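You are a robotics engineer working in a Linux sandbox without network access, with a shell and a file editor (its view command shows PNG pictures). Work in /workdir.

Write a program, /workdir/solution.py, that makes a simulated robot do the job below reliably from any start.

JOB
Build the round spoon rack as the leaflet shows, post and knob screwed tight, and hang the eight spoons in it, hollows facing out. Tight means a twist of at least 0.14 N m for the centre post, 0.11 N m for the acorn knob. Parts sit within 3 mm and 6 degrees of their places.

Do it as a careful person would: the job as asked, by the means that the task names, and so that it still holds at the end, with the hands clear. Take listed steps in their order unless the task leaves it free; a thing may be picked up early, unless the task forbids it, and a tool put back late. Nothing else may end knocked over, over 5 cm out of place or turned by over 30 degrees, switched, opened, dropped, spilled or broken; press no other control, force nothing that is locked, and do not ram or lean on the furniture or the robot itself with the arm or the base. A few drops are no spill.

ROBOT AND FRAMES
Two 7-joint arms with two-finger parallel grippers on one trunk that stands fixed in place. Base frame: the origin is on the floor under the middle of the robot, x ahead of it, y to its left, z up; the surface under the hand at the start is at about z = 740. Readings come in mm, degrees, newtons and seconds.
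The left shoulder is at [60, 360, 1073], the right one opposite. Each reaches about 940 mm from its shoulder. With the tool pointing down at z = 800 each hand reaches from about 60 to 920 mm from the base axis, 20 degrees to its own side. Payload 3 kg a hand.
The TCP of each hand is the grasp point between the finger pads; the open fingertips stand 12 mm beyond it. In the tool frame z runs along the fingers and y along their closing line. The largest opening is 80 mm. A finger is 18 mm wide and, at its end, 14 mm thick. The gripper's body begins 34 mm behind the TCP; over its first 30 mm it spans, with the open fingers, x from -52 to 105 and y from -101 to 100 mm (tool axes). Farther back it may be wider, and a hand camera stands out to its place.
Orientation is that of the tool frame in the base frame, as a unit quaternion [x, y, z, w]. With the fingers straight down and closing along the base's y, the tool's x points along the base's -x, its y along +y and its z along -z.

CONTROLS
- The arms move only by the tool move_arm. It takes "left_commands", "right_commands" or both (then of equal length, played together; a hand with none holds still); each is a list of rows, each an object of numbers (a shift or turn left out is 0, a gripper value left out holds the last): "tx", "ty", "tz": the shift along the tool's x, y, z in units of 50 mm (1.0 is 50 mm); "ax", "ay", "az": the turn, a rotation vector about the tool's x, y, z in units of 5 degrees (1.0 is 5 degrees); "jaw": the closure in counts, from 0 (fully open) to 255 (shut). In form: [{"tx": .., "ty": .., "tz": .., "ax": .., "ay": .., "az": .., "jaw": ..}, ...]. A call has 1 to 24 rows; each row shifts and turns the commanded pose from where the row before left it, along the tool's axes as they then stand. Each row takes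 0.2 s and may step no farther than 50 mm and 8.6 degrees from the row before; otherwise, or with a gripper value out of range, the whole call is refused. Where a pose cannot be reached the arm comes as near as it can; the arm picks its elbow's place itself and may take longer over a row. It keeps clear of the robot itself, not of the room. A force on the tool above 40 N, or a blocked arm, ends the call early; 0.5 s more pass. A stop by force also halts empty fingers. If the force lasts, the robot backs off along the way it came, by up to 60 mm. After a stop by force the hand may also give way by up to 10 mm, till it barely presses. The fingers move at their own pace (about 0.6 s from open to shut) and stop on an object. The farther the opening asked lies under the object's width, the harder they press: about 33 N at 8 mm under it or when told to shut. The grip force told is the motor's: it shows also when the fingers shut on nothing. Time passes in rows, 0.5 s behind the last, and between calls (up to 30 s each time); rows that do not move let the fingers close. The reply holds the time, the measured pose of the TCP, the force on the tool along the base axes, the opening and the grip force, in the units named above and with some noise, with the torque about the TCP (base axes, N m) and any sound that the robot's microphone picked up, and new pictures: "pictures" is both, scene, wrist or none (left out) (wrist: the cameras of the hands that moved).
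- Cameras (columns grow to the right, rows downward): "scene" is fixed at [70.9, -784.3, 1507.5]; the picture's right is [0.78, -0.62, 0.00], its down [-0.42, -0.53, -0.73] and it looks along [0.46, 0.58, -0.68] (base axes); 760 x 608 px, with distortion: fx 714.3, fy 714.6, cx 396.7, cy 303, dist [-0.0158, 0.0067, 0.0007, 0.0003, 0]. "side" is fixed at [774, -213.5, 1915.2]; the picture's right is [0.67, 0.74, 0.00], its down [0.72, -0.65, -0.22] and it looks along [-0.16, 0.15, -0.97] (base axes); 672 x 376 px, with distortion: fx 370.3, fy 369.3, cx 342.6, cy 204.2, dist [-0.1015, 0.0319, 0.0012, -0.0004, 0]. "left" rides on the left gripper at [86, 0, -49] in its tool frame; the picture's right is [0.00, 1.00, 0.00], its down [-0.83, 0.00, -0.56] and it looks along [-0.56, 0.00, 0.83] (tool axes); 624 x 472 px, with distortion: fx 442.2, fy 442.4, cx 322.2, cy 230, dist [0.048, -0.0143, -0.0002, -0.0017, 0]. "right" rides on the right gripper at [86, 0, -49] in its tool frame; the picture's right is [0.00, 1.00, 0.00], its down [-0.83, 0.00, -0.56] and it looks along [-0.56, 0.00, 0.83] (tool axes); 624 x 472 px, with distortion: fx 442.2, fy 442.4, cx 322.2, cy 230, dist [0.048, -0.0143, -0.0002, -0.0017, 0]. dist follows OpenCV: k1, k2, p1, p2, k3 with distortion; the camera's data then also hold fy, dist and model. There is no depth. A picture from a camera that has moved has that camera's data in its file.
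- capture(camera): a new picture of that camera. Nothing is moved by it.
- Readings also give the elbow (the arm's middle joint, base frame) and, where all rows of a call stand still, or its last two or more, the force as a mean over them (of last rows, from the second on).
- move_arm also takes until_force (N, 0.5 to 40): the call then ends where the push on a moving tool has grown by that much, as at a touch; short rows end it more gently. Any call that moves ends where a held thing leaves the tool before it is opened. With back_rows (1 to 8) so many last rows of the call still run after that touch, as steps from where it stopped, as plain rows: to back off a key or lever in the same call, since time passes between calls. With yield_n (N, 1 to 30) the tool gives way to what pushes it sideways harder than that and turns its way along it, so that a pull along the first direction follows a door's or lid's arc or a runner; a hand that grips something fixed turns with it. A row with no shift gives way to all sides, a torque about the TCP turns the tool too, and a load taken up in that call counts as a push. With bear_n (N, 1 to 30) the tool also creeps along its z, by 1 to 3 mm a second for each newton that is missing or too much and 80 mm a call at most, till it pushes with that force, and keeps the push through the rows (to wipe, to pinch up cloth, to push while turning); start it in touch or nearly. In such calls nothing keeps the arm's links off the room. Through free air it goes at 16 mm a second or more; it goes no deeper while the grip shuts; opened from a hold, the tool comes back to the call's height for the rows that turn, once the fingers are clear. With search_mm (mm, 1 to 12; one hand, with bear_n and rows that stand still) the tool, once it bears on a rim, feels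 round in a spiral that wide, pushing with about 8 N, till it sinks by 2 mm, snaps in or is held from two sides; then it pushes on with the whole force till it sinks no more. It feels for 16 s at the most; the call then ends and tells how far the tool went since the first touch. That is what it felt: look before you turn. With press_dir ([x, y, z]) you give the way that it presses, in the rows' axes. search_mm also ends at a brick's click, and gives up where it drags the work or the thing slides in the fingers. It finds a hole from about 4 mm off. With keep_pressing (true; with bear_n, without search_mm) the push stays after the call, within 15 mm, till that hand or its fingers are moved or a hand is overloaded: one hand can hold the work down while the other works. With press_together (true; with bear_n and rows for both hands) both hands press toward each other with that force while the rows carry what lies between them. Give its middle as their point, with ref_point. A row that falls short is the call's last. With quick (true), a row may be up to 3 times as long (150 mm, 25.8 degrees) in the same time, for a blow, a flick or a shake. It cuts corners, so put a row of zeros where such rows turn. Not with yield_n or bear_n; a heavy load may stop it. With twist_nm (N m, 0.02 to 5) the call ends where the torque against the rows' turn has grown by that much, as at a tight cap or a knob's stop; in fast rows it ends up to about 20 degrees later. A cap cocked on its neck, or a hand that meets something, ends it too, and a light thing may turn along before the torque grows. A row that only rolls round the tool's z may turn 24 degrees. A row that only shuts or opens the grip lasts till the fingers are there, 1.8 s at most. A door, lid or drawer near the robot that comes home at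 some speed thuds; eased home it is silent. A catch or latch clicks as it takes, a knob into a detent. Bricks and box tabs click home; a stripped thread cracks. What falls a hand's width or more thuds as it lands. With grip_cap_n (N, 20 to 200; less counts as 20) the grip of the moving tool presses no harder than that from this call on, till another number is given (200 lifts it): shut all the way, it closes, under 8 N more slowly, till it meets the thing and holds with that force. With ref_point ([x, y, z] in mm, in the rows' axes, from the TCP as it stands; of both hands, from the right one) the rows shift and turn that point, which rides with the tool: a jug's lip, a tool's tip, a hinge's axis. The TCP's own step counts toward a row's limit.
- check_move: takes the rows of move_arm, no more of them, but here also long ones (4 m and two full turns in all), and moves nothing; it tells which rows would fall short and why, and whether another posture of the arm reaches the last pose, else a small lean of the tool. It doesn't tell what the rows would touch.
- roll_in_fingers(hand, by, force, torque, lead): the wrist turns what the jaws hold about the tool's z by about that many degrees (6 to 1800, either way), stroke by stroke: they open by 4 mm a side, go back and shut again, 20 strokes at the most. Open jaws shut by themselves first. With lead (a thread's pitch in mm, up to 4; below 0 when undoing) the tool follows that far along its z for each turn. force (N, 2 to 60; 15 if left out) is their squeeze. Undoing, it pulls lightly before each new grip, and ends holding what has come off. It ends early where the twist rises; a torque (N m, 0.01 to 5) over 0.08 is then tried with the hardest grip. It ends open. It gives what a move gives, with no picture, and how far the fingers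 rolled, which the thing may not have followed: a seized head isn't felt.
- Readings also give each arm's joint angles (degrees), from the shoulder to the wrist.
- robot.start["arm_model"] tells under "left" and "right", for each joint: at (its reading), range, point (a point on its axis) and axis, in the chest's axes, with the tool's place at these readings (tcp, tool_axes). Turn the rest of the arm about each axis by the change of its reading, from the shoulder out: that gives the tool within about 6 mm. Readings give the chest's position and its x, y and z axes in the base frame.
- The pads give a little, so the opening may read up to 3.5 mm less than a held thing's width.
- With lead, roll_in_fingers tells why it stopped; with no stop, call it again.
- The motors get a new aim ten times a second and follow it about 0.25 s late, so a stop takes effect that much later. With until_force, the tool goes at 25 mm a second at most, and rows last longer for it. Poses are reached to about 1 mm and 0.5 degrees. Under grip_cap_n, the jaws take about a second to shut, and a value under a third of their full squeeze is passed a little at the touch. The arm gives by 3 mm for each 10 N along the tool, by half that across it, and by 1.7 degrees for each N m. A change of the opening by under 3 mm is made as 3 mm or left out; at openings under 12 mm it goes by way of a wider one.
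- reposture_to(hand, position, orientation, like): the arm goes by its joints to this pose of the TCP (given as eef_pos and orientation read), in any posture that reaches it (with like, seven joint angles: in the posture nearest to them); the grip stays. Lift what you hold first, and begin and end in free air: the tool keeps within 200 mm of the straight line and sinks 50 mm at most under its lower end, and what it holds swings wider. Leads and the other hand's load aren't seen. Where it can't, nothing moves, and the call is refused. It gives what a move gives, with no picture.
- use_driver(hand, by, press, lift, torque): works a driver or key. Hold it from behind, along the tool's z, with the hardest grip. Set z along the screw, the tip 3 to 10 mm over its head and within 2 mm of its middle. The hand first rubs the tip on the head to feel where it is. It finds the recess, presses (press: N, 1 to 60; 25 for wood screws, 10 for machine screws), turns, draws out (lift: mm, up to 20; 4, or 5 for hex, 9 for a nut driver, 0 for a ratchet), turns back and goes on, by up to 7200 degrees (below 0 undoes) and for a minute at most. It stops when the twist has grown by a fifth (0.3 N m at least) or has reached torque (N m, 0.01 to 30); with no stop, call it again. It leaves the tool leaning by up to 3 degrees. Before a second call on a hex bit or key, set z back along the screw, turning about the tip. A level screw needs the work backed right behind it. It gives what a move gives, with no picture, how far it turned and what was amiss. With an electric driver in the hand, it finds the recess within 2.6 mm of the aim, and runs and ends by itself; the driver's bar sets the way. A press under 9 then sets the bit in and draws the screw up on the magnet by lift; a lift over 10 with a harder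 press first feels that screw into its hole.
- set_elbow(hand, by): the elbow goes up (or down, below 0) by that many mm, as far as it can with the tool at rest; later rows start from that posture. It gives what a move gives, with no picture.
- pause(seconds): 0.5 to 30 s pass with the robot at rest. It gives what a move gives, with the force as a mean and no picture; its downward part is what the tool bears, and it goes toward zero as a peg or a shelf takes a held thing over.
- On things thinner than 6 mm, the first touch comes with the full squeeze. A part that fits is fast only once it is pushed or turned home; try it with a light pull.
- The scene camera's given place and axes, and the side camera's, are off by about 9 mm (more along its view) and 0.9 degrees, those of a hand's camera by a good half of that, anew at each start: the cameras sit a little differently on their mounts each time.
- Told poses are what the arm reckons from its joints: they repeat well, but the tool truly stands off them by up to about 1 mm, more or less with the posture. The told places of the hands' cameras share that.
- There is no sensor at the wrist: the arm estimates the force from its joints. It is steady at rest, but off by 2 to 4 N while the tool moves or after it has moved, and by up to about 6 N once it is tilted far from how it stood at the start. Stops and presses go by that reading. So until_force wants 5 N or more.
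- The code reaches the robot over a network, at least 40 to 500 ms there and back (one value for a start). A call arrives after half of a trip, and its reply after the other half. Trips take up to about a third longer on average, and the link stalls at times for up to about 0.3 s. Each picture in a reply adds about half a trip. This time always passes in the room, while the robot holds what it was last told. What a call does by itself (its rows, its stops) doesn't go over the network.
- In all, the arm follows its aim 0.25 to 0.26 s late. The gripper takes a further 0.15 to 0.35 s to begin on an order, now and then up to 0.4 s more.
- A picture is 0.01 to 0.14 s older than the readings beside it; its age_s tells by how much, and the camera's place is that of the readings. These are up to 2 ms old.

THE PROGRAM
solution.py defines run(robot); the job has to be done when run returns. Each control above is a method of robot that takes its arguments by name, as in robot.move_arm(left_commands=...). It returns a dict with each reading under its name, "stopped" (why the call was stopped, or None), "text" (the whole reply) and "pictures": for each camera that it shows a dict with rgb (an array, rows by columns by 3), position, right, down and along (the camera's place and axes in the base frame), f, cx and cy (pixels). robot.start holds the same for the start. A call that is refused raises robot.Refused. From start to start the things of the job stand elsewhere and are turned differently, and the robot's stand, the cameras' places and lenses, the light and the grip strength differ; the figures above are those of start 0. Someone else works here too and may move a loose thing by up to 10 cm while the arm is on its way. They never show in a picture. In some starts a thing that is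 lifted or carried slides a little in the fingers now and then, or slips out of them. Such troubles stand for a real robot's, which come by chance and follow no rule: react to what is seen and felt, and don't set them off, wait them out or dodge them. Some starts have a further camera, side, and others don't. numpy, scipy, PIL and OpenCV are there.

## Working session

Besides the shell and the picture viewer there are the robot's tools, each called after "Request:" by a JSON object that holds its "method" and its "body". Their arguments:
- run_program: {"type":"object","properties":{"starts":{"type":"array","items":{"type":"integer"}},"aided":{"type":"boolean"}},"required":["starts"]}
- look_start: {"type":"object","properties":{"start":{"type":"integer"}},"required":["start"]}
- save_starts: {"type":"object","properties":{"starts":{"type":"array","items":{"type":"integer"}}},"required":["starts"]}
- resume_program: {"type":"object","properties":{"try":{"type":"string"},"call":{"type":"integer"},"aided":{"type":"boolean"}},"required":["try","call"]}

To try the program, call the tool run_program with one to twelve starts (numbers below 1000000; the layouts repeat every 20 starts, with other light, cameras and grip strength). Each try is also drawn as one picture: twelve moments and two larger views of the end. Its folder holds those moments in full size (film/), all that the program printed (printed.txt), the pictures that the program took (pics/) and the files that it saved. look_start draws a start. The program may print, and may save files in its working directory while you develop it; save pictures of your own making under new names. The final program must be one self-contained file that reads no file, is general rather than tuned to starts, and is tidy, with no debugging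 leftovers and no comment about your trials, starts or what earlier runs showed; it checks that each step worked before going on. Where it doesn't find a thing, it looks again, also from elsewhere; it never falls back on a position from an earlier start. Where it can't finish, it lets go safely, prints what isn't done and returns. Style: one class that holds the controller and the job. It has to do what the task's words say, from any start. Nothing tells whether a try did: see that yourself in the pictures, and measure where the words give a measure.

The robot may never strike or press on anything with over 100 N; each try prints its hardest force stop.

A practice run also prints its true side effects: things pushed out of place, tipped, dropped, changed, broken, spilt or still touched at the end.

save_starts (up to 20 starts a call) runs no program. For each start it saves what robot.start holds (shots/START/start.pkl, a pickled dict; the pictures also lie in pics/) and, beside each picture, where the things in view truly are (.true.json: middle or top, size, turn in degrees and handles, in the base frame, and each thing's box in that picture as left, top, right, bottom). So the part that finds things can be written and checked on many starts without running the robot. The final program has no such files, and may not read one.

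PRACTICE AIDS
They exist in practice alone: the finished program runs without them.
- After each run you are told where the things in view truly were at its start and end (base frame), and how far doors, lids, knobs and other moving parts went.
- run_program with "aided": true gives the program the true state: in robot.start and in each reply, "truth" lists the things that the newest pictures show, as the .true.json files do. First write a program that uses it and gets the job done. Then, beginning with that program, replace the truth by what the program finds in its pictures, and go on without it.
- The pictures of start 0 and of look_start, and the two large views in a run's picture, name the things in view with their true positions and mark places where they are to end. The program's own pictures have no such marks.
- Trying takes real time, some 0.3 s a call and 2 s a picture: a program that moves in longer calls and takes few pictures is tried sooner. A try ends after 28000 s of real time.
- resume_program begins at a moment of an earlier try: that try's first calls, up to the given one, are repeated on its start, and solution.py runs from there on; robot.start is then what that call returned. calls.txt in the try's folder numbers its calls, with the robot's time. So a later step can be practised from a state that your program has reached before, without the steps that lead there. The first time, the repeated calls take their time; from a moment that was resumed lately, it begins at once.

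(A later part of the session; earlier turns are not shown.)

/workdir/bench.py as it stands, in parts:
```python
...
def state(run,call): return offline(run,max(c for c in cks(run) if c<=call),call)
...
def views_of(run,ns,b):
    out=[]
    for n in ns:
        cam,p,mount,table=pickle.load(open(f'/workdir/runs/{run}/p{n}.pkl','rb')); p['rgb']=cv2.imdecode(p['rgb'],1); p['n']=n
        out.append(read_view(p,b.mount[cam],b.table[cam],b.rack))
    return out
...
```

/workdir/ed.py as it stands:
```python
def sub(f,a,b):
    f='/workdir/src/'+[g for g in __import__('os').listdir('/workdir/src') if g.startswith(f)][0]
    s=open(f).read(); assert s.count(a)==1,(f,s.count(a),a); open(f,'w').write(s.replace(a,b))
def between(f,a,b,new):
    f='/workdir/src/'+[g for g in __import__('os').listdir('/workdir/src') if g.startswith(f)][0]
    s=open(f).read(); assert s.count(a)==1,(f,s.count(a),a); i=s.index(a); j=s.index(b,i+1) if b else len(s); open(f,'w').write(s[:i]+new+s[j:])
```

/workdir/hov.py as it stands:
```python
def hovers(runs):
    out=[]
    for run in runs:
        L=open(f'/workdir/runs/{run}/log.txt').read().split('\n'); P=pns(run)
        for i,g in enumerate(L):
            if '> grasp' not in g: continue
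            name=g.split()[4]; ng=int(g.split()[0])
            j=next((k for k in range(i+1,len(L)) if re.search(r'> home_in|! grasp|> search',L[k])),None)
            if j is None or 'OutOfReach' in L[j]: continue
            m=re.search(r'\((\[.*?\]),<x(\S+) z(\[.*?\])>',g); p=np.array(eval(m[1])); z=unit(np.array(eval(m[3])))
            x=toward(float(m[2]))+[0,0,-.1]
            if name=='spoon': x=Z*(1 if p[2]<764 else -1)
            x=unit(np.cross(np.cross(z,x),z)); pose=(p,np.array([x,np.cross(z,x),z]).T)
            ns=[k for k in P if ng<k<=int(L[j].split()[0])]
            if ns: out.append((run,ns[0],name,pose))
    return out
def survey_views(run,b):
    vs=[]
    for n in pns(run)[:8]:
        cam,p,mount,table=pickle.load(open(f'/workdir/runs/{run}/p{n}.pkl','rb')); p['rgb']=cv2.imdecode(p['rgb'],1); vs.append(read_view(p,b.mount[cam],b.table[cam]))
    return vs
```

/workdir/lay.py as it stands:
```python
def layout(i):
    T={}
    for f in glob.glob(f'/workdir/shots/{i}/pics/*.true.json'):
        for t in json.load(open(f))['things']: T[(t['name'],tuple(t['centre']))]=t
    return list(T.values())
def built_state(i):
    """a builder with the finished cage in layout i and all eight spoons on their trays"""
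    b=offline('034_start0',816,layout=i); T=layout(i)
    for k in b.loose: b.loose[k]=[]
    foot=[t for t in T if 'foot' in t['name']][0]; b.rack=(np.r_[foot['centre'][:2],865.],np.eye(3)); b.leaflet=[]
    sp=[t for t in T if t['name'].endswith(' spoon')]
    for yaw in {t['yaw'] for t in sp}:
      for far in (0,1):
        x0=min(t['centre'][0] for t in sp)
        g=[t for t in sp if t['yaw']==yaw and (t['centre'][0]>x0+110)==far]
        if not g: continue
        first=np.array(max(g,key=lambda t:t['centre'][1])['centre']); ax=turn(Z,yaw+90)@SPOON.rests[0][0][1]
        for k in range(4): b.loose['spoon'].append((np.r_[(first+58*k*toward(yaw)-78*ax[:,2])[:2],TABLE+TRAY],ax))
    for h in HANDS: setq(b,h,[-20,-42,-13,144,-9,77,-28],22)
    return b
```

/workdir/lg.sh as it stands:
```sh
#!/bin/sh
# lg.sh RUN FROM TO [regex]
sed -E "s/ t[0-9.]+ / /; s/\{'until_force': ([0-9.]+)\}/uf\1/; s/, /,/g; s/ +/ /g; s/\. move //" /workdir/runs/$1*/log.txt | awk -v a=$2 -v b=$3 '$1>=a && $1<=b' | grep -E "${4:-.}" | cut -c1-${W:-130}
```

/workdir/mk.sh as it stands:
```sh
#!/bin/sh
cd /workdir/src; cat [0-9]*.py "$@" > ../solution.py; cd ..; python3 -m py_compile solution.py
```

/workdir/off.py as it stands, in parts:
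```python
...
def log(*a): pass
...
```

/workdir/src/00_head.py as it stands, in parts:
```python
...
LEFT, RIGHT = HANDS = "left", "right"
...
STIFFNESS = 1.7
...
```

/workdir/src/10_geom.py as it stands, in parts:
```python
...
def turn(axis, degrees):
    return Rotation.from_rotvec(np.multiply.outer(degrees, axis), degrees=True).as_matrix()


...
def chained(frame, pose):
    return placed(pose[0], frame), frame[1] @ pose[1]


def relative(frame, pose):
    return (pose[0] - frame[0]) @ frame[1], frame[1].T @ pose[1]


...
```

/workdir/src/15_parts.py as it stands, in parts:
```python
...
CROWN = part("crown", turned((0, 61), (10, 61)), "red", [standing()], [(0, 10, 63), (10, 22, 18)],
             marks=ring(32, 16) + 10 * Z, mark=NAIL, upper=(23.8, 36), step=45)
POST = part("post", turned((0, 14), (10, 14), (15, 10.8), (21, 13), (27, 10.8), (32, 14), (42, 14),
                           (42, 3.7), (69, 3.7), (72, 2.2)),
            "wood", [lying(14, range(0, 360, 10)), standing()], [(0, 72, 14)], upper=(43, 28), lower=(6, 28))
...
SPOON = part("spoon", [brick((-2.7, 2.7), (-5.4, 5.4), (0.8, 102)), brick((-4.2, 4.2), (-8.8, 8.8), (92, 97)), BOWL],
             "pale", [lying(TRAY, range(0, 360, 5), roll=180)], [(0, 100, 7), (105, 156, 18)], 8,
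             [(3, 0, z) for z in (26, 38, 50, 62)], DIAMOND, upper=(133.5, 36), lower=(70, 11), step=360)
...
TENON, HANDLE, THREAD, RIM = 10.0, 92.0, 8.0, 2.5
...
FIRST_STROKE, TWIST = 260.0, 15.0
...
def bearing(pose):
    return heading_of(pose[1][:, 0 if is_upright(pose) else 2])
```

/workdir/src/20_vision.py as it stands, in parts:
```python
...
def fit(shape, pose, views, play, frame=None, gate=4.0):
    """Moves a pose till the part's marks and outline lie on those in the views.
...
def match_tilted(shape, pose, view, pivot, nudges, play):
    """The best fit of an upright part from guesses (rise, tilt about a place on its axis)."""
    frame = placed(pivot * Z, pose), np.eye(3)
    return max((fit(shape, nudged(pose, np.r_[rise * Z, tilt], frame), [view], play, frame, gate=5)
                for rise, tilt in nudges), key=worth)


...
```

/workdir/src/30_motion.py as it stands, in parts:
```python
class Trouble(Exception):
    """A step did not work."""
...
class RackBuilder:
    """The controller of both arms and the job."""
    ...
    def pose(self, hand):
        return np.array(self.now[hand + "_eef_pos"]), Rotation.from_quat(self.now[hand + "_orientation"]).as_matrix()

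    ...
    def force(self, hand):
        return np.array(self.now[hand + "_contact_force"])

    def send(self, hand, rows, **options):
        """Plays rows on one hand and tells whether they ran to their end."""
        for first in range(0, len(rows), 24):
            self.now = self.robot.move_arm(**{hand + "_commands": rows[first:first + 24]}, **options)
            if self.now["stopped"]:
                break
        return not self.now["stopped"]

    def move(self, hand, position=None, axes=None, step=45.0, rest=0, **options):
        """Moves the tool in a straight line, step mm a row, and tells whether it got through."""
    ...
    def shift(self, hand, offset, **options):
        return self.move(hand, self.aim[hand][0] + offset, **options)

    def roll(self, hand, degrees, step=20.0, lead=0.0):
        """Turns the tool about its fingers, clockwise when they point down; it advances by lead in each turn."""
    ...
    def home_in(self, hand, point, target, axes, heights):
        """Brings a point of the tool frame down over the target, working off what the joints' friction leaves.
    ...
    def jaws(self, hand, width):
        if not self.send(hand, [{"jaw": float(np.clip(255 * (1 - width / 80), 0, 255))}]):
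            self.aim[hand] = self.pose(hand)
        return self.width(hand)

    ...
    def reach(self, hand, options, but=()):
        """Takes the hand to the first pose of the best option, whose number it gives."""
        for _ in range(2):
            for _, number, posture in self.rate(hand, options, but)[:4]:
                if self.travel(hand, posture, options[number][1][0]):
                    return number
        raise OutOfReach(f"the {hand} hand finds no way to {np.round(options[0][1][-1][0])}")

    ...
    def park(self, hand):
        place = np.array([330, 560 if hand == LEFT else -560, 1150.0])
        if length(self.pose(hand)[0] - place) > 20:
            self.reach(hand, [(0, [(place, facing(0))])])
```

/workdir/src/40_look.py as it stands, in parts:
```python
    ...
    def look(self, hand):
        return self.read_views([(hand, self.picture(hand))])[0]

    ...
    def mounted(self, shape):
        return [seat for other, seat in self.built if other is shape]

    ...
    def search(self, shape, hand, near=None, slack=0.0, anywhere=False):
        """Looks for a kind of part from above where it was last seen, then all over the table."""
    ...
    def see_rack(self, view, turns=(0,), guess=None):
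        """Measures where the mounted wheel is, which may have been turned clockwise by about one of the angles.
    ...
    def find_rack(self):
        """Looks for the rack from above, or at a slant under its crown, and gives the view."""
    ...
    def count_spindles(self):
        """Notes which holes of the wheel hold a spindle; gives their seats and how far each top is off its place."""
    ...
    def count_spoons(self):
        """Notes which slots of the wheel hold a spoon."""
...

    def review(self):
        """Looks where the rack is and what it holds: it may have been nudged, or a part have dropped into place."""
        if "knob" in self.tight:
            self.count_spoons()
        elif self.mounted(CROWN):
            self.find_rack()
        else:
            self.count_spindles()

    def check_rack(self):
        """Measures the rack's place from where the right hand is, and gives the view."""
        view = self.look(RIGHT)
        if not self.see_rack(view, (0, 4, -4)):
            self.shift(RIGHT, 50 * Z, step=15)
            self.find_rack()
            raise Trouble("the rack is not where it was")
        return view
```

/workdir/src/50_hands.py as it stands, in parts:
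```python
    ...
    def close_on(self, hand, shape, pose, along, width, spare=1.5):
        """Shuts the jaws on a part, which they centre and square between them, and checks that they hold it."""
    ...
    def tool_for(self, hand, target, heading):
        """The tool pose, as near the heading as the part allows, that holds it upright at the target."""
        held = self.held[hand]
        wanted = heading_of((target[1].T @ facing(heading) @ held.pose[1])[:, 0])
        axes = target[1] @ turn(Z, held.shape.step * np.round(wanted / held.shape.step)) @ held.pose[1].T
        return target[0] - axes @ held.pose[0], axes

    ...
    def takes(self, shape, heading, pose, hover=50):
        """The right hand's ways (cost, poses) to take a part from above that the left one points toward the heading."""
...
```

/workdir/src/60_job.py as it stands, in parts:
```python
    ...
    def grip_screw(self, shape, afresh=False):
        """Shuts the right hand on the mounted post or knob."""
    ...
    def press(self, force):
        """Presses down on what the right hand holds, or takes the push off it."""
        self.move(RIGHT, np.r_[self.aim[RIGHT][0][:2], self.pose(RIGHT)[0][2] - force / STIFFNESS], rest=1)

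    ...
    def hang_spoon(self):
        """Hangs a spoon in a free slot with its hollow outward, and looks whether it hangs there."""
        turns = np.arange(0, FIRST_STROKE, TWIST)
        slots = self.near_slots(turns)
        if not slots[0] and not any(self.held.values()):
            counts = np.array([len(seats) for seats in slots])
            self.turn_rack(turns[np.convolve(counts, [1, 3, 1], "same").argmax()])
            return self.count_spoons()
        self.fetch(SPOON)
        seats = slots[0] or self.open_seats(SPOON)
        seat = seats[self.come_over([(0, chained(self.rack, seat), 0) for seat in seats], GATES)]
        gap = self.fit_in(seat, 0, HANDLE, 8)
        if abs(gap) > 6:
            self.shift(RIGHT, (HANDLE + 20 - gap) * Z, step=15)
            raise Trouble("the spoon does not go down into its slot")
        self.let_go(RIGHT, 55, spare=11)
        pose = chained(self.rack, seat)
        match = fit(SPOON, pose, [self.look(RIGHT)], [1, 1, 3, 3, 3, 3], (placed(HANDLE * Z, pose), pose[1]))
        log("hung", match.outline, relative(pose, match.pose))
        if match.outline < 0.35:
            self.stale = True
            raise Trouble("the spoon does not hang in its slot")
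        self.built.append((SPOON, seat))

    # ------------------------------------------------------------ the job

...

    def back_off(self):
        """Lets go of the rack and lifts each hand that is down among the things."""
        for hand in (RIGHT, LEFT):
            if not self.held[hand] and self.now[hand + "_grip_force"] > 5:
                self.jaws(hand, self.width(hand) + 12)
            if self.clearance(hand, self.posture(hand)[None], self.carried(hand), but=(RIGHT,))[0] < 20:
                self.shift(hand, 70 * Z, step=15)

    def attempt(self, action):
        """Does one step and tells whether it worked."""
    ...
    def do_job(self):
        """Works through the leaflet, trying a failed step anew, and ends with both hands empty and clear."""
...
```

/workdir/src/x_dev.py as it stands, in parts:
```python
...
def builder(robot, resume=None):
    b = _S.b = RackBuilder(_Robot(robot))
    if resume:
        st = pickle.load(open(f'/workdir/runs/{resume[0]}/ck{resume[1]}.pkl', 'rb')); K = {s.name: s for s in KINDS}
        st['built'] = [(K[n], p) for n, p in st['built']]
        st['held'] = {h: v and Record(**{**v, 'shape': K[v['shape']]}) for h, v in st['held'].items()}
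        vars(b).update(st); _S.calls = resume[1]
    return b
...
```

```bash
cd /workdir && cat > t_yaw.py <<'E'
exec(open('bench.py').read())
for run in ['053_start158','053_start161','053_start173','053_start177']:
    ns=[int(l.split()[0]) for l in open(f'runs/{run}/log.txt') if ' hung ' in l]
    for n in ns[::2]:
        b=state(run,n); v,=views_of(run,[n],b); r0=b.rack
        ok=b.see_rack(v,(0,4,-4)); seat=b.mounted(SPOON)[-1]; pose=chained(b.rack,seat); out=[]
        for err in (0,6,-6,14,-14,22,-22):
            g=(pose[0],pose[1]@turn(Z,err))
            m=match_tilted(SPOON,g,v,HANDLE,[(0,y*Z) for y in (0,12,-12)],[1,1,3,3,3,4])
            out.append(f'{bearing(relative(pose,m.pose)):5.1f}/{m.outline:.2f}')
        print(run,n,ok,np.round(b.rack[0]-r0[0],1),round(bearing(relative(r0,b.rack)),1),*out)
E
python3 t_yaw.py
```

```text
053_start158 711 True [ 0.3 -0.2  0. ] -0.6   0.3/0.76   0.2/0.76   0.2/0.76   0.4/0.76   0.3/0.76   0.6/0.76   0.1/0.76
053_start158 791 True [-0.2  0.2  0. ] 0.0   0.4/0.79   0.5/0.79   0.5/0.79   0.7/0.79   0.6/0.79   1.9/0.78   0.4/0.79
053_start158 866 True [ 0.  -0.1  0. ] 0.1   0.3/0.79   0.5/0.79   0.2/0.79   0.6/0.79   0.3/0.79   1.1/0.78   0.1/0.79
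053_start158 976 True [-0.1  0.   0. ] 0.2   0.2/0.80   1.0/0.80   0.1/0.80   1.2/0.80  -0.2/0.81   1.1/0.80  -0.1/0.81
053_start161 769 True [ 0.3 -0.1  0. ] -0.4  -0.0/0.77   0.1/0.77  -0.2/0.77   0.3/0.77  -0.4/0.77   0.5/0.77  -1.1/0.77
053_start161 847 True [ 0.2 -1.   0. ] -1.4   1.3/0.74   1.4/0.74   1.1/0.74   1.6/0.74   0.9/0.74   1.8/0.75   0.7/0.74
053_start161 969 True [ 0.4 -0.3  0. ] -0.2  -0.4/0.77  -0.3/0.77  -0.6/0.77  -0.1/0.77  -0.8/0.78   0.8/0.77  -1.0/0.78
053_start161 1046 True [-0.1 -0.4  0. ] -0.3  -0.0/0.79   0.1/0.79  -0.4/0.80   0.6/0.79  -0.6/0.80   0.8/0.79  -0.5/0.80
053_start173 709 True [-0.4  0.6  0. ] 0.1  -0.9/0.77  -0.7/0.77  -1.3/0.77  -0.8/0.77  -1.2/0.77  -0.6/0.77  -1.4/0.77
053_start173 786 True [-0.2  0.1  0. ] -0.3   0.1/0.78  -0.4/0.79  -0.4/0.79   0.2/0.78  -0.2/0.79   0.3/0.79  -1.2/0.79
053_start173 904 True [-0.2  0.3  0. ] -0.3  -0.2/0.80  -0.3/0.80  -0.3/0.80  -0.1/0.80  -0.5/0.80  -0.2/0.80  -0.7/0.80
053_start173 981 True [0.2 0.3 0. ] 0.1  -0.1/0.75   0.0/0.75  -0.3/0.75   0.2/0.75  -0.7/0.75   0.4/0.75  -1.5/0.75
053_start177 823 True [-0.2 -0.1  0. ] 0.2  -0.7/0.78  -0.5/0.78  -0.8/0.78  -0.3/0.78  -1.6/0.78  -0.1/0.78  -1.5/0.78
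053_start177 918 True [-0.1  0.1  0. ] -0.1  -0.4/0.75  -0.5/0.74  -0.5/0.74  -0.3/0.75  -1.4/0.75  -0.4/0.75  -0.9/0.75
053_start177 1035 True [-0.4  0.3  0. ] 0.0  -0.8/0.80  -0.7/0.80  -1.0/0.80  -0.5/0.80  -1.7/0.80  -0.6/0.80  -1.3/0.80
053_start177 1114 True [0.3 0.5 0. ] -0.1   1.4/0.75   1.5/0.75   0.7/0.75   1.4/0.75   1.0/0.75   1.6/0.75   0.3/0.75
```

```bash
cd /workdir && python3 - <<'E'
exec(open('ed.py').read())
between('60','''        pose = chained(self.rack, seat)
        match = fit(SPOON, pose, [self.look(RIGHT)]''','''    # ------------------------------------------------------------ the job''','''        self.square_spoon(seat)
        self.built.append((SPOON, seat))

    def square_spoon(self, seat):
        """Looks from over a slot whether a spoon hangs in it, and turns it till its hollow faces straight out."""
        for _ in range(4):
            view, target = self.check_rack(), chained(self.rack, seat)
            match = match_tilted(SPOON, target, view, HANDLE, product([0], (0 * Z, 12 * Z, -12 * Z)), [1, 1, 3, 3, 3, 4])
            askew = bearing(relative(target, match.pose))
            log("hung", match.outline, relative(target, match.pose))
            if match.outline < 0.35:
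                self.stale = True
                raise Trouble("the spoon does not hang in its slot")
            if abs(askew) < 3:
                return
            pose = target[0], target[1] @ turn(Z, askew)
            self.home_in(RIGHT, np.zeros(3), *self.takes(SPOON, 0, pose)[0][1][1], (40, 10, 0))
            self.close_on(RIGHT, SPOON, pose, *SPOON.upper)
            self.move(RIGHT, *self.tool_for(RIGHT, target, 0), rest=1)
            self.let_go(RIGHT, 55, spare=11)
        raise Trouble("the spoon hangs askew in its slot")

''')
sub('60','''        """Hangs a spoon in a free slot with its hollow outward, and looks whether it hangs there."""''','''        """Hangs a spoon in a free slot with its hollow outward, or first turns a free slot into reach."""''')
sub('60','''            return self.count_spoons()
''','''            return self.review()
''')
between('40','''    def review(self):''','''    def check_rack(self):''','')
sub('60','''    def back_off(self):''','''    def review(self):
        """Looks where the rack is and what it holds: it may have been nudged, or a part have dropped into place."""
        known = self.mounted(SPOON)
        if "knob" in self.tight:
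            self.count_spoons()
        elif self.mounted(CROWN):
            self.find_rack()
        else:
            self.count_spindles()
        for seat in self.mounted(SPOON):
            if all(seat is not other for other in known):
                self.jaws(RIGHT, SPOON.upper[1] + 10)
                self.reach(RIGHT, self.takes(SPOON, 0, chained(self.rack, seat), hover=33))
                self.square_spoon(seat)

    def back_off(self):''')
E
sed -n '/def hang_spoon/,/def back_off/p' src/60_job.py; awk 'length>120' src/[0-9]*.py
cat > src/x9.py <<'E'
def run(robot):
    b = builder(robot, ('053_start158', 711))
    real = RackBuilder.square_spoon
    for yaw, drop in ((12, 0), (-9, 0), (25, 50), (-30, 70), (0, 85)):
        def spoil(self, seat):
            raise Trouble('test')
        def let_go(self, hand, lift, spare=14, keep=RackBuilder.let_go):
            if lift == 55:
                self.shift(hand, drop * Z, step=15)
                self.roll(hand, yaw, 4)
            keep(self, hand, lift - drop * (lift == 55) * 0.5, spare)
        old = RackBuilder.let_go
        RackBuilder.let_go, RackBuilder.square_spoon = let_go, spoil
        b.attempt(b.hang_spoon)
        RackBuilder.let_go, RackBuilder.square_spoon = old, real
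        b.attempt(b.review)
    b.do_job()
E
./mk.sh x_dev.py x9.py
```

```text
    def hang_spoon(self):
        """Hangs a spoon in a free slot with its hollow outward, or first turns a free slot into reach."""
        turns = np.arange(0, FIRST_STROKE, TWIST)
        slots = self.near_slots(turns)
        if not slots[0] and not any(self.held.values()):
            counts = np.array([len(seats) for seats in slots])
            self.turn_rack(turns[np.convolve(counts, [1, 3, 1], "same").argmax()])
            return self.review()
        self.fetch(SPOON)
        seats = slots[0] or self.open_seats(SPOON)
        seat = seats[self.come_over([(0, chained(self.rack, seat), 0) for seat in seats], GATES)]
        gap = self.fit_in(seat, 0, HANDLE, 8)
        if abs(gap) > 6:
            self.shift(RIGHT, (HANDLE + 20 - gap) * Z, step=15)
            raise Trouble("the spoon does not go down into its slot")
        self.let_go(RIGHT, 55, spare=11)
        self.square_spoon(seat)
        self.built.append((SPOON, seat))

    def square_spoon(self, seat):
        """Looks from over a slot whether a spoon hangs in it, and turns it till its hollow faces straight out."""
        for _ in range(4):
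            view, target = self.check_rack(), chained(self.rack, seat)
            match = match_tilted(SPOON, target, view, HANDLE, product([0], (0 * Z, 12 * Z, -12 * Z)), [1, 1, 3, 3, 3, 4])
            askew = bearing(relative(target, match.pose))
            log("hung", match.outline, relative(target, match.pose))
            if match.outline < 0.35:
                self.stale = True
                raise Trouble("the spoon does not hang in its slot")
            if abs(askew) < 3:
                return
            pose = target[0], target[1] @ turn(Z, askew)
            self.home_in(RIGHT, np.zeros(3), *self.takes(SPOON, 0, pose)[0][1][1], (40, 10, 0))
            self.close_on(RIGHT, SPOON, pose, *SPOON.upper)
            self.move(RIGHT, *self.tool_for(RIGHT, target, 0), rest=1)
            self.let_go(RIGHT, 55, spare=11)
        raise Trouble("the spoon hangs askew in its slot")

    # ------------------------------------------------------------ the job

    def steps_left(self):
        """The steps (name, action) of the leaflet that are not done yet, in their order."""
        steps = [
            (self.calibrated, "survey the table", self.survey),
            (self.mounted(WHEEL), "set the large wheel on the foot", self.mount_wheel),
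            (self.mounted(POST), "start the centre post", lambda: self.start_thread(POST)),
            ("post" in self.tight, "tighten the centre post", lambda: self.tighten(POST)),
            (not self.home, "put the rack back", self.put_rack_back),
            (not self.open_seats(SPINDLE), "set the spindles", self.mount_spindle),
            (self.mounted(CROWN), "press the crown on", self.mount_crown),
            (self.mounted(KNOB), "start the knob", lambda: self.start_thread(KNOB)),
            ("knob" in self.tight, "tighten the knob", lambda: self.tighten(KNOB)),
            (not self.open_seats(SPOON), "hang the spoons", self.hang_spoon),
            (abs(wrapped(self.spun)) < 20, "turn the rack back", lambda: self.turn_rack(-self.spun % 360))]
        return [(name, action) for done, name, action in steps if not done]

    def review(self):
        """Looks where the rack is and what it holds: it may have been nudged, or a part have dropped into place."""
        known = self.mounted(SPOON)
        if "knob" in self.tight:
            self.count_spoons()
        elif self.mounted(CROWN):
            self.find_rack()
        else:
            self.count_spindles()
        for seat in self.mounted(SPOON):
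            if all(seat is not other for other in known):
                self.jaws(RIGHT, SPOON.upper[1] + 10)
                self.reach(RIGHT, self.takes(SPOON, 0, chained(self.rack, seat), hover=33))
                self.square_spoon(seat)

    def back_off(self):
            match = match_tilted(SPOON, target, view, HANDLE, product([0], (0 * Z, 12 * Z, -12 * Z)), [1, 1, 3, 3, 3, 4])
```

Request:
{"method": "resume_program", "body": {"try": "053_start158", "call": 711}}

```text
start 158: the program crashed; ended at 1484 s after 241 calls; force stops 0; side effects: rack spoon5 is still touched; picture: runs/055_start158/film.png
truly, at the start (base frame, mm): spoon rack foot middle [619.0, 73.0, 819.0], turned 42.0 degrees; large spoon wheel middle [618.0, -170.0, 753.0], turned -90.0 degrees; small crown wheel middle [465.0, -444.0, 751.0], turned 55.0 degrees; boxwood spindle middle [416.0, -69.0, 784.0], turned -89.0 degrees; boxwood spindle middle [417.0, -111.0, 784.0], turned -89.0 degrees; boxwood spindle middle [417.0, -153.0, 784.0], turned -89.0 degrees; boxwood spindle middle [418.0, -195.0, 784.0], turned -89.0 degrees; boxwood spindle middle [460.0, -68.0, 784.0], turned -89.0 degrees; boxwood spindle middle [461.0, -110.0, 784.0], turned -89.0 degrees; boxwood spindle middle [461.0, -152.0, 784.0], turned -89.0 degrees; boxwood spindle middle [462.0, -194.0, 784.0], turned -89.0 degrees; boxwood spoon middle [445.0, 416.0, 756.0], turned -96.0 degrees; boxwood spoon middle [439.0, 358.0, 756.0], turned -96.0 degrees; boxwood spoon middle [432.0, 301.0, 756.0], turned -96.0 degrees; boxwood spoon middle [426.0, 243.0, 756.0], turned -96.0 degrees; boxwood spoon middle [644.0, 390.0, 756.0], turned -93.0 degrees
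truly, at the end (base frame, mm): spoon rack foot middle [627.0, 61.0, 819.0], turned -32.0 degrees; large spoon wheel middle [627.0, 61.0, 878.0], turned -131.0 degrees; small crown wheel middle [627.0, 61.0, 944.0], turned 94.0 degrees; boxwood spindle middle [650.0, 17.0, 905.0], turned 8.0 degrees; boxwood spindle middle [611.0, 14.0, 905.0], turned 4.0 degrees; boxwood spindle middle [583.0, 39.0, 905.0], turned -83.0 degrees; boxwood spindle middle [580.0, 77.0, 905.0], turned -99.0 degrees; boxwood spindle middle [605.0, 106.0, 905.0], turned 140.0 degrees; boxwood spindle middle [643.0, 109.0, 905.0], turned 129.0 degrees; boxwood spindle middle [672.0, 84.0, 905.0], turned 98.0 degrees; boxwood spindle middle [675.0, 46.0, 905.0], turned 94.0 degrees; boxwood spoon middle [445.0, 416.0, 756.0], turned -96.0 degrees; boxwood spoon middle [707.0, 67.0, 863.0], turned 95.0 degrees; boxwood spoon middle [567.0, 114.0, 863.0], turned -131.0 degrees; boxwood spoon middle [622.0, 141.0, 863.0], turned -176.0 degrees; boxwood spoon middle [688.0, 9.0, 947.0], turned 49.0 degrees
Trouble: test.
Trouble: test.
Trouble: test.
solution.py:810: RuntimeWarning: invalid value encountered in divide
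  through = self.send(hand, rows_of([np.r_[advance * Z, degrees * Z] / count] * count))
Traceback (most recent call last):
  File "solution.py", line 2078, in run
    b.attempt(b.hang_spoon)
    ~~~~~~~~~^^^^^^^^^^^^^^
  File "solution.py", line 2022, in g
    try: out = f(*a, **k)
               ~^^^^^^^^^
  File "solution.py", line 1942, in attempt
    step()
    ~~~~^^
  File "solution.py", line 2022, in g
    try: out = f(*a, **k)
               ~^^^^^^^^^
  File "solution.py", line 1874, in hang_spoon
    self.let_go(RIGHT, 55, spare=11)
    ~~~~~~~~~~~^^^^^^^^^^^^^^^^^^^^^
  File "solution.py", line 2074, in let_go
    self.roll(hand, yaw, 4)
    ~~~~~~~~~^^^^^^^^^^^^^^
  File "solution.py", line 810, in roll
    through = self.send(hand, rows_of([np.r_[advance * Z, degrees * Z] / count] * count))
                              ~~~~~~~^^^^^^^^^^^^^^^^^^^^^^^^^^^^^^^^^^^^^^^^^^^^^^^^^^^
  File "solution.py", line 95, in rows_of
    steps = np.diff(np.round(np.cumsum(steps, 0), 1), axis=0, prepend=0) / [50, 50, 50, 5, 5, 5]
            ~~~~~~~~~~~~~~~~~~~~~~~~~~~~~~~~~~~~~~~~~~~~~~~~~~~~~~~~~~~~~^~~~~~~~~~~~~~~~~~~~~~~
ValueError: operands could not be broadcast together with shapes (0,) (6,)
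```

```bash
cd /workdir && grep -E 'hung|! |spoons|> (review|square|turn_rack|close_on right)|STOP' runs/055_start158/log.txt | cut -c1-170
```

```text
 735     > close_on right spoon ([527.9, 198.4, 845.3],<x50.1 z[0.0, 0.1, 57.3]>) 133.50 36
 748      . move r [698.9, 42.6, 917.7] F[-3.5, 1.8, 2.5] Tz-0.13 w34.3 q[21, 48, 17, 70, -15, 63, -118] t1149.4 {'until_force': 8} STOP stopped in row 20 (right hand): t
 753  ! hang_spoon Trouble test
 753  > review
 753   > count_spoons
 758    spoons 0.00 0.00 0.00 1.00 1.00 0.00 0.00 0.00
 760   > square_spoon ([-58.0, 58.0, -80.0],<x135.0 z[0.0, 0.0, 57.3]>)
 761    hung 0.78 ([-1.6, -0.7, -0.6],<x1.1 z[0.6, 0.1, 57.3]>)
 764   > square_spoon ([-82.0, 0.0, -80.0],<x180.0 z[0.0, 0.0, 57.3]>)
 765    hung 0.76 ([-1.3, 0.0, -1.0],<x-5.8 z[0.6, -0.0, 57.3]>)
 768    > close_on right spoon ([696.5, 42.5, 785.0],<x-30.9 z[0.0, 0.0, 57.3]>) 133.50 36
 773    hung 0.75 ([-1.3, -0.6, -1.0],<x0.4 z[0.5, 0.1, 57.3]>)
 796     > close_on right spoon ([528.2, 198.4, 889.4],<x50.0 z[0.0, 0.0, 57.3]>) 133.50 36
 808      . move r [586.8, 1.4, 918.0] F[-2.6, 3.6, 3.6] Tz-0.22 w34.3 q[24, 26, 11, 106, -7, 49, -27] t1252.4 {'until_force': 8} STOP stopped in row 20 (right hand): the
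 813  ! hang_spoon Trouble test
 813  > review
 813   > count_spoons
 817    spoons 0.00 0.00 1.00 1.00 1.00 0.00 0.00 0.00
 819   > square_spoon ([0.0, 82.0, -80.0],<x90.0 z[0.0, 0.0, 57.3]>)
 820    hung 0.81 ([-0.9, -0.6, -0.9],<x7.0 z[0.5, 0.3, 57.3]>)
 823    > close_on right spoon ([587.4, 2.5, 785.0],<x-107.2 z[0.0, 0.0, 57.3]>) 133.50 36
 828    hung 0.80 ([-1.1, -0.4, -0.9],<x-1.3 z[0.5, 0.2, 57.3]>)
 850     > close_on right spoon ([528.3, 198.0, 890.2],<x50.0 z[0.0, 0.0, 57.3]>) 134.00 36
 861      . move r [542.4, 46.9, 918.5] F[-1.3, 1.9, 1.6] Tz-0.2 w34.3 q[24, 26, 18, 108, -10, 48, 25] t1347.5 {'until_force': 8} STOP stopped in row 20 (right hand): the
 866  ! hang_spoon Trouble test
 866  > review
 866   > count_spoons
 870    spoons 0.00 1.00 1.00 1.00 1.00 0.00 0.00 0.00
 873   > square_spoon ([58.0, 58.0, -80.0],<x45.0 z[0.0, 0.0, 57.3]>)
 874    hung 0.80 ([-0.6, -0.4, -1.1],<x0.7 z[0.3, 0.3, 57.3]>)
 874   > turn_rack 180.00
 908   > review
 908    > count_spoons
 912     spoons 0.00 1.00 1.00 1.00 1.00 0.00 0.00 0.00
 912  > review
 912   > count_spoons
 916    spoons 0.00 1.00 1.00 1.00 1.00 0.00 0.00 0.00
 938     > close_on right spoon ([458.3, 198.4, 890.1],<x50.2 z[0.2, -0.0, 57.3]>) 133.70 36
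```

```bash
cd /workdir && python3 - <<'E'
import re,glob,numpy as np
rows={}
for f in sorted(glob.glob('runs/053_*/log.txt')):
    L=open(f).read().split('\n'); part=None; push=None; last=None; cur={}
    for l in L:
        if m:=re.search(r'> tighten (\w+)',l): part=m[1]
        if '< attempt' in l: part=None
        if m:=re.search(r'> press (\d+)',l): push=int(m[1]); k=0
        if (m:=re.search(r'\. move r .*F\[(.*?)\] Tz(\S+)',l)) and part:
            last=(float(m[1].split(',')[2]),float(m[2])); k=k+1 if push is not None else 0
            if push==5 and k==2: cur.setdefault((part,'run'),[]).append(last)
        if (m:=re.search(r' twist (\S+) ',l)) and part and float(m[1])>7.5: cur.setdefault((part,push),[]).append(last)
    print(f.split('/')[1],'  '.join(f'{k[0]}/{k[1]}: F{np.mean(v,0)[0]:.0f} T{np.mean(v,0)[1]:.2f}' for k,v in cur.items()))
    for k,v in cur.items(): rows.setdefault(k,[]).append(np.mean(v,0))
for k,v in rows.items(): print(k,np.mean(v,0).round(2),np.std(v,0).round(2))
E
W=130 ./lg.sh 053_start158 240 269 | cut -c1-110
```

```text
053_start158 post/run: F4 T-0.04  post/11: F8 T0.05  post/0: F-1 T-0.12  knob/run: F4 T-0.13  knob/11: F7 T0.07  knob/0: F-2 T-0.17
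053_start159 post/run: F7 T0.15  post/11: F10 T0.32  post/0: F2 T0.19  knob/run: F6 T0.15  knob/11: F10 T0.31  knob/0: F2 T0.13
053_start160 post/run: F5 T0.04  post/11: F9 T0.17  post/0: F-1 T0.00  knob/run: F5 T-0.07  knob/11: F7 T0.21  knob/0: F-1 T0.11
053_start161 post/run: F7 T-0.09  post/11: F11 T0.08  post/0: F1 T-0.11  knob/run: F5 T-0.15  knob/0: F2 T-0.07  knob/11: F7 T0.06
053_start162 post/run: F6 T0.06  post/11: F12 T0.23  post/0: F0 T0.06  knob/run: F7 T0.03  knob/11: F11 T0.37  knob/0: F0 T0.17
053_start163 post/run: F5 T0.11  post/11: F10 T0.23  post/0: F0 T0.10  knob/run: F4 T0.15  knob/11: F7 T0.35  knob/0: F0 T0.19
053_start164 post/run: F6 T-0.04  post/11: F9 T0.10  post/0: F1 T-0.08  knob/run: F5 T-0.09  knob/0: F0 T0.00  knob/11: F9 T0.14
053_start165 post/run: F6 T0.21  post/11: F11 T0.25  post/0: F0 T0.20  knob/run: F5 T0.20  knob/11: F9 T0.37  knob/0: F0 T0.22
053_start169 post/run: F4 T0.04  post/0: F0 T0.06  post/11: F10 T0.40  knob/run: F4 T0.06  knob/11: F6 T0.30  knob/0: F-1 T0.04
053_start173 post/run: F5 T0.05  post/11: F11 T0.16  post/0: F2 T0.07  knob/run: F5 T-0.01  knob/11: F7 T0.29  knob/0: F0 T0.21
053_start175 post/run: F5 T0.20  post/11: F8 T0.25  post/0: F-1 T0.28  knob/run: F3 T0.18  knob/11: F9 T0.54  knob/0: F-1 T0.28
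053_start177 post/run: F7 T0.07  post/11: F12 T0.20  post/0: F1 T-0.01  knob/run: F5 T0.12  knob/0: F-2 T0.07  knob/11: F6 T0.35
('post', 'run') [5.52 0.06] [1.07 0.09]
('post', 11) [10.21  0.2 ] [1.26 0.1 ]
('post', 0) [0.42 0.05] [1.01 0.12]
('knob', 'run') [4.85 0.04] [1.   0.12]
('knob', 11) [7.97 0.28] [1.62 0.13]
('knob', 0) [-0.2  0.1] [1.24 0.12]
 240 r [618.4,71.5,934.1] F[-1.1,-1.7,-2.5] Tz0.21 w25.1 q[50,36,-15,88,10,57,56] 
 241 r [618.4,71.5,934.1] F[-1.2,-1.6,-2.3] Tz0.01 w40.3 q[50,37,-15,88,11,57,57] 
 242 r [617.9,71.2,934.1] F[0.9,1.3,-0.1] Tz-0.17 w40.3 q[21,38,22,87,-15,58,-149] 
 243 > grip_screw post
 244 r [618.1,71.3,934.3] F[0.6,1.0,-0.3] Tz-0.17 w40.3 q[21,38,21,87,-15,58,-149] 
 245 r [618.0,71.3,934.3] F[0.6,1.0,-0.1] Tz-0.16 w25.7 q[21,38,21,87,-15,58,-149] 
 245 > press 11
 246 r [618.1,71.3,934.3] F[-2.7,-2.0,10.1] Tz-0.21 w25.7 q[21,38,21,87,-15,58,-149] 
 247 r [619.4,71.4,933.9] F[-3.4,-1.7,10.1] Tz0.22 w25.1 q[22,37,19,87,-14,58,-135] 
 248 twist -0.09 6.97
 249 r [619.3,71.7,933.5] F[-1.9,0.3,9.4] Tz0.03 w25.4 q[24,37,17,87,-12,57,-121] 
 250 twist 10.31 17.27
 251 r [619.3,71.9,933.5] F[0.4,2.1,5.9] Tz0.05 w25.4 q[26,36,14,88,-10,57,-107] 
 252 twist 14.06 31.33
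 252 > press 0
 253 r [619.1,71.7,933.5] F[2.3,1.9,-1.3] Tz-0.04 w25.4 q[26,36,14,88,-10,57,-107] 
 254 r [618.0,72.0,933.7] F[-2.0,2.5,0.0] Tz-0.06 w25.4 q[28,36,12,88,-8,57,-93] 
 255 twist 14.95 46.28
 255 > press 11
 256 r [618.0,71.9,933.7] F[-3.1,2.4,9.1] Tz-0.02 w25.4 q[28,36,12,88,-8,57,-93] 
 257 r [619.7,70.9,933.5] F[-0.2,0.7,10.3] Tz0.12 w25.4 q[30,36,10,88,-7,57,-79] 
 258 twist 13.66 59.95
 259 r [620.1,72.0,933.4] F[0.7,-0.3,6.6] Tz-0.08 w25.4 q[33,36,5,87,-4,57,-66] 
 260 twist 14.51 74.46
 261 r [619.1,71.9,933.4] F[-1.9,-2.4,9.1] Tz0.11 w25.4 q[35,36,3,87,-2,57,-52] 
 262 twist 14.05 88.51
 262 > press 0
 263 r [619.1,71.4,933.5] F[1.9,0.9,-0.5] Tz-0.07 w25.4 q[35,36,3,88,-2,56,-51] 
 264 r [618.4,71.0,933.7] F[-1.5,0.3,-1.2] Tz-0.17 w25.4 q[37,36,1,88,0,57,-37] 
 265 twist 15.13 103.64
 266 r [618.2,72.1,933.6] F[-0.5,1.4,-1.6] Tz-0.13 w42.2 q[37,36,1,88,0,57,-37] 
 267 r [617.8,71.8,993.7] F[-1.1,1.0,0.3] Tz-0.13 w42.2 q[37,32,1,85,-1,63,-37] 
 267 > find_rack
 268 . repo r [640.1,34.0,1026.1] F[0.6,-0.4,0.6] Tz-0.12 w42.2 q[28,31,-2,84,37,72,72] 
 269 < find_rack = view269
 269 < attempt = True
 269 wall 699 cpu 69 {'reposture_to': 153,'capture': 41,'move_arm': 280}
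 269 > attempt mount_spindle
 269 > mount_spindle
 269 > clear_wheel
 269 > fetch spindle
 269 > pick spindle
 269 > grasp right spindle ([461.9,-194.7,746.0],<x0.0 z[0.0,0.0,57.3]>)
```

```bash
cd /workdir && grep -il 'crack' runs/*/log.txt runs/*/printed.txt | head; grep -ho "\['[^']*\(sound\|hear\)[^']*'" runs/0[0-5]*/log.txt | sed 's/[0-9.]\+/N/g' | sort | uniq -c | sort -rn | head; grep -l "twist_nm\|'torque'" runs/*/log.txt | head -20; ls *.md *.txt 2>/dev/null; grep -h '> press' runs/*/log.txt | awk '{print $4}' | sort | uniq -c
```

```text
     77 ['heard: thud'
      1 ['heard: thud, thud'
runs/027_start0/log.txt
runs/028_start0/log.txt
o0.txt
o1.txt
top.txt
   1174 0
    309 11
    865 5
```

```bash
cd /workdir && for r in 027_start0 028_start0 029_start0 030_start0; do echo == $r; tail -25 runs/$r/solution.py 2>/dev/null | sed -n '/^def run/,$p'; cat runs/$r/printed.txt 2>/dev/null| head -40 | cut -c1-200; done; grep -h "twist_nm\|'torque'" runs/027_start0/log.txt runs/028_start0/log.txt | cut -c1-230 | head -40
```

```text
== 027_start0
def run(robot):
    b=builder(robot,('026_start0',104))
    b.attempt(b.mount_wheel); b.attempt(b.screw_on,POST,POST_HEIGHT); b.attempt(b.park,LEFT)
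== 028_start0
def run(robot):
    b=builder(robot,('027_start0',129))
    g=b.attempt(b.start_thread,POST,POST_HEIGHT); b.attempt(b.tighten,POST,POST_HEIGHT,g); b.attempt(b.park,LEFT)
== 029_start0
def run(robot):
    b=builder(robot,('027_start0',129)); b.calibrated=True
    b.search(SPINDLE,RIGHT,anywhere=True); log(b.loose['spindle'])
    b.do_job(3)
the spindle is not where it was
Not done: set the spindles
Not done: press the crown on
Not done: start the knob
Not done: tighten the knob
Not done: hang the spoons
Not done: turn the rack back
== 030_start0
def run(robot):
    b=builder(robot)
    b.do_job(7)
the post is not tight yet
Not done: set the spindles
Not done: press the crown on
Not done: start the knob
Not done: tighten the knob
Not done: hang the spoons
Not done: turn the rack back
 155   > twist 220 10 twist_nm=0.17
 156    . move r [691.9, -93.0, 938.0] F[0.7, 3.5, -0.6] Tz0.01 w25.4 q[77, 83, -92, 89, 83, 92, 119] t245.2 {'bear_n': 10, 'twist_nm': 0.17}  
 159   > twist 220 10 twist_nm=0.17
 160    . move r [691.6, -92.6, 937.0] F[0.9, 0.0, 1.3] Tz0.09 w25.4 q[76, 91, -100, 88, 92, 99, 119] t249.4 {'bear_n': 10, 'twist_nm': 0.17}  
 163   > twist 220 10 twist_nm=0.17
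 164    . move r [691.6, -92.7, 937.3] F[-0.1, 0.9, -0.1] Tz0.06 w25.4 q[76, 91, -100, 89, 92, 99, 119] t253.3 {'bear_n': 10, 'twist_nm': 0.17}  
 167   > twist 220 10 twist_nm=0.17
 168    . move r [691.6, -93.0, 937.5] F[-0.2, -1.5, 0.0] Tz-0.02 w25.4 q[76, 91, -100, 89, 92, 99, 119] t257.3 {'bear_n': 10, 'twist_nm': 0.17}  
 171   > twist 220 10 twist_nm=0.17
 172    . move r [691.3, -93.1, 937.5] F[-0.1, 1.1, 0.0] Tz0.14 w25.4 q[76, 91, -100, 89, 92, 99, 118] t261.2 {'bear_n': 10, 'twist_nm': 0.17}  
 175   > twist 220 10 twist_nm=0.17
 176    . move r [691.7, -92.8, 937.9] F[0.0, 0.7, -0.1] Tz0.03 w25.4 q[76, 91, -100, 89, 92, 99, 118] t265.2 {'bear_n': 10, 'twist_nm': 0.17}  
 179   > twist 220 10 twist_nm=0.17
 180    . move r [691.4, -92.9, 937.5] F[1.0, 0.9, -0.6] Tz0.01 w25.4 q[76, 91, -100, 89, 92, 99, 118] t269.3 {'bear_n': 10, 'twist_nm': 0.17}  
 183   > twist 220 10 twist_nm=0.17
 184    . move r [691.2, -92.9, 937.4] F[-0.1, 0.3, 0.4] Tz-0.01 w25.4 q[76, 91, -100, 89, 92, 99, 118] t273.5 {'bear_n': 10, 'twist_nm': 0.17}  
 187   > twist 220 10 twist_nm=0.17
 188    . move r [691.6, -93.2, 937.5] F[-0.4, 0.4, -0.3] Tz0.08 w25.4 q[76, 91, -100, 89, 92, 99, 119] t277.6 {'bear_n': 10, 'twist_nm': 0.17}  
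 188   > twist 20 10 twist_nm=0.17
 189    . move r [691.6, -93.2, 937.5] F[-0.4, 0.3, -0.2] Tz0.08 w25.4 q[76, 91, -100, 89, 92, 99, 118] t278.5 {'bear_n': 10, 'twist_nm': 0.17}  
 189   > twist 20 10 twist_nm=0.17
 190    . move r [691.6, -93.2, 937.5] F[-0.6, 0.4, 0.0] Tz0.08 w25.4 q[76, 91, -100, 89, 92, 99, 118] t279.3 {'bear_n': 10, 'twist_nm': 0.17}  
 190   > twist 20 10 twist_nm=0.17
 191    . move r [691.6, -93.2, 937.5] F[-0.5, 0.1, -0.2] Tz0.08 w25.4 q[76, 91, -100, 89, 92, 99, 118] t280.2 {'bear_n': 10, 'twist_nm': 0.17}  
 154   > roll right 220.00 10 bear_n=10 twist_nm=0.20
 155    . move r [692.6, -93.7, 940.8] F[-1.1, 3.8, 1.2] Tz0.01 w25.3 q[-1, 35, 29, 92, -20, 58, -141] t247.1 {'bear_n': 10, 'twist_nm': 0.2} STOP stopped in row 2 (right hand): the torque grew by the amount asked; the commanded p
 160   > roll right 220.00 10 bear_n=10 twist_nm=0.20
 161    . move r [693.4, -94.2, 940.5] F[-0.9, 1.7, 2.4] Tz0.28 w25.4 q[4, 34, 23, 93, -15, 56, -107] t253.8 {'bear_n': 10, 'twist_nm': 0.2} STOP stopped in row 5 (right hand): the torque grew by the amount asked; the commanded po
 166   > roll right 220.00 10 bear_n=10 twist_nm=0.20
 167    . move r [692.7, -93.0, 939.4] F[-5.8, 1.4, 9.2] Tz0.01 w25.8 q[28, 32, -6, 93, 4, 55, 60] t264.0 {'bear_n': 10, 'twist_nm': 0.2}  
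 172   > roll right 220.00 10 bear_n=10 twist_nm=0.20
 173    . move r [692.9, -92.5, 936.9] F[-0.7, -0.7, 10.4] Tz0.08 w25.4 q[28, 32, -6, 93, 4, 55, 61] t278.5 {'bear_n': 10, 'twist_nm': 0.2}  
 178   > roll right 220.00 10 bear_n=10 twist_nm=0.20
 179    . move r [692.9, -91.9, 934.8] F[-0.7, 0.1, 0.4] Tz0.13 w25.9 q[10, 33, 16, 93, -10, 55, -56] t288.7 {'bear_n': 10, 'twist_nm': 0.2} STOP stopped in row 10 (right hand): the torque grew by the amount asked; the commanded p
 184   > roll right 220.00 10 bear_n=10 twist_nm=0.20
 185    . move r [692.2, -91.6, 936.1] F[-4.6, 2.2, 10.8] Tz0.14 w25.8 q[27, 32, -5, 93, 3, 55, 61] t300.5 {'bear_n': 10, 'twist_nm': 0.2}  
 190   > roll right 220.00 10 bear_n=10 twist_nm=0.20
 191    . move r [692.7, -92.1, 933.6] F[-4.8, 0.3, 10.3] Tz0.12 w25.4 q[27, 32, -5, 93, 3, 54, 61] t315.4 {'bear_n': 10, 'twist_nm': 0.2}  
 196   > roll right 119.81 10 bear_n=10 twist_nm=0.20
 197    . move r [692.8, -91.7, 931.7] F[-4.1, -1.8, 11.2] Tz0.25 w25.4 q[12, 33, 13, 93, -8, 55, -32] t326.7 {'bear_n': 10, 'twist_nm': 0.2}  
```

```bash
cd /workdir && python3 - <<'E'
exec(open('ed.py').read())
sub('60','''            match = match_tilted(SPOON, target, view, HANDLE, product([0], (0 * Z, 12 * Z, -12 * Z)), [1, 1, 3, 3, 3, 4])
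''','''            guesses = [(0, angle * Z) for angle in (0, 12, -12)]
            match = match_tilted(SPOON, target, view, HANDLE, guesses, [1, 1, 3, 3, 3, 4])
''')
E
cat > src/x9.py <<'E'
def run(robot):
    b = builder(robot, ('053_start158', 269))
    shape = POST
    def tz(): return b.now['right_wrist_torque'][2]
    for push in (None, 0, 11, 18, 26, 33):
        b.grip_screw(shape, afresh=True)
        if push is None: b.jaws(RIGHT, 42)
        z0 = b.pose(RIGHT)[0][2]
        out = []
        for i in range(12):
            if push is not None and i % 3 == 0: b.press(push)
            s = b.spun
            b.roll(RIGHT, 15, 4); t, f = tz(), b.force(RIGHT)[2]
            b.now = b.robot.pause(seconds=2); t2 = tz()
            if push is not None: b.see_rack(b.look(RIGHT), np.arange(-5, TWIST + 6, 5))
            out.append((f, t, t2, b.spun - s))
        out = np.array(out)
        print(push, 'F %.1f T %.3f later %.3f follow %.1f' % tuple(out.mean(0)), 'sd %.2f' % out[:, 1].std(), 'slid %.1f' % (z0 - b.pose(RIGHT)[0][2]), np.round(out[:, 3]).tolist())
        stops = []
        for nm in (0.8, 0.6, 0.45, 0.3, 0.2):
            if push is not None: b.press(0); b.jaws(RIGHT, 40); b.jaws(RIGHT, 0); b.press(push)
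            b.send(RIGHT, [{'az': 0.6}] * 4, twist_nm=nm); stops.append(int(bool(b.now['stopped']))); b.aim[RIGHT] = np.r_[b.aim[RIGHT][0][:2], b.pose(RIGHT)[0][2] - (0 if b.now['stopped'] else (push or 0) / STIFFNESS)], b.pose(RIGHT)[1]
            b.see_rack(b.look(RIGHT), np.arange(-5, TWIST + 6, 5))
        print('   stops at .8 .6 .45 .3 .2', stops)
        b.press(0); b.jaws(RIGHT, 42); b.shift(RIGHT, 60 * Z, step=15); b.find_rack()
    b.park(RIGHT)
E
./mk.sh x_dev.py x9.py
```

```text
(no output)
```

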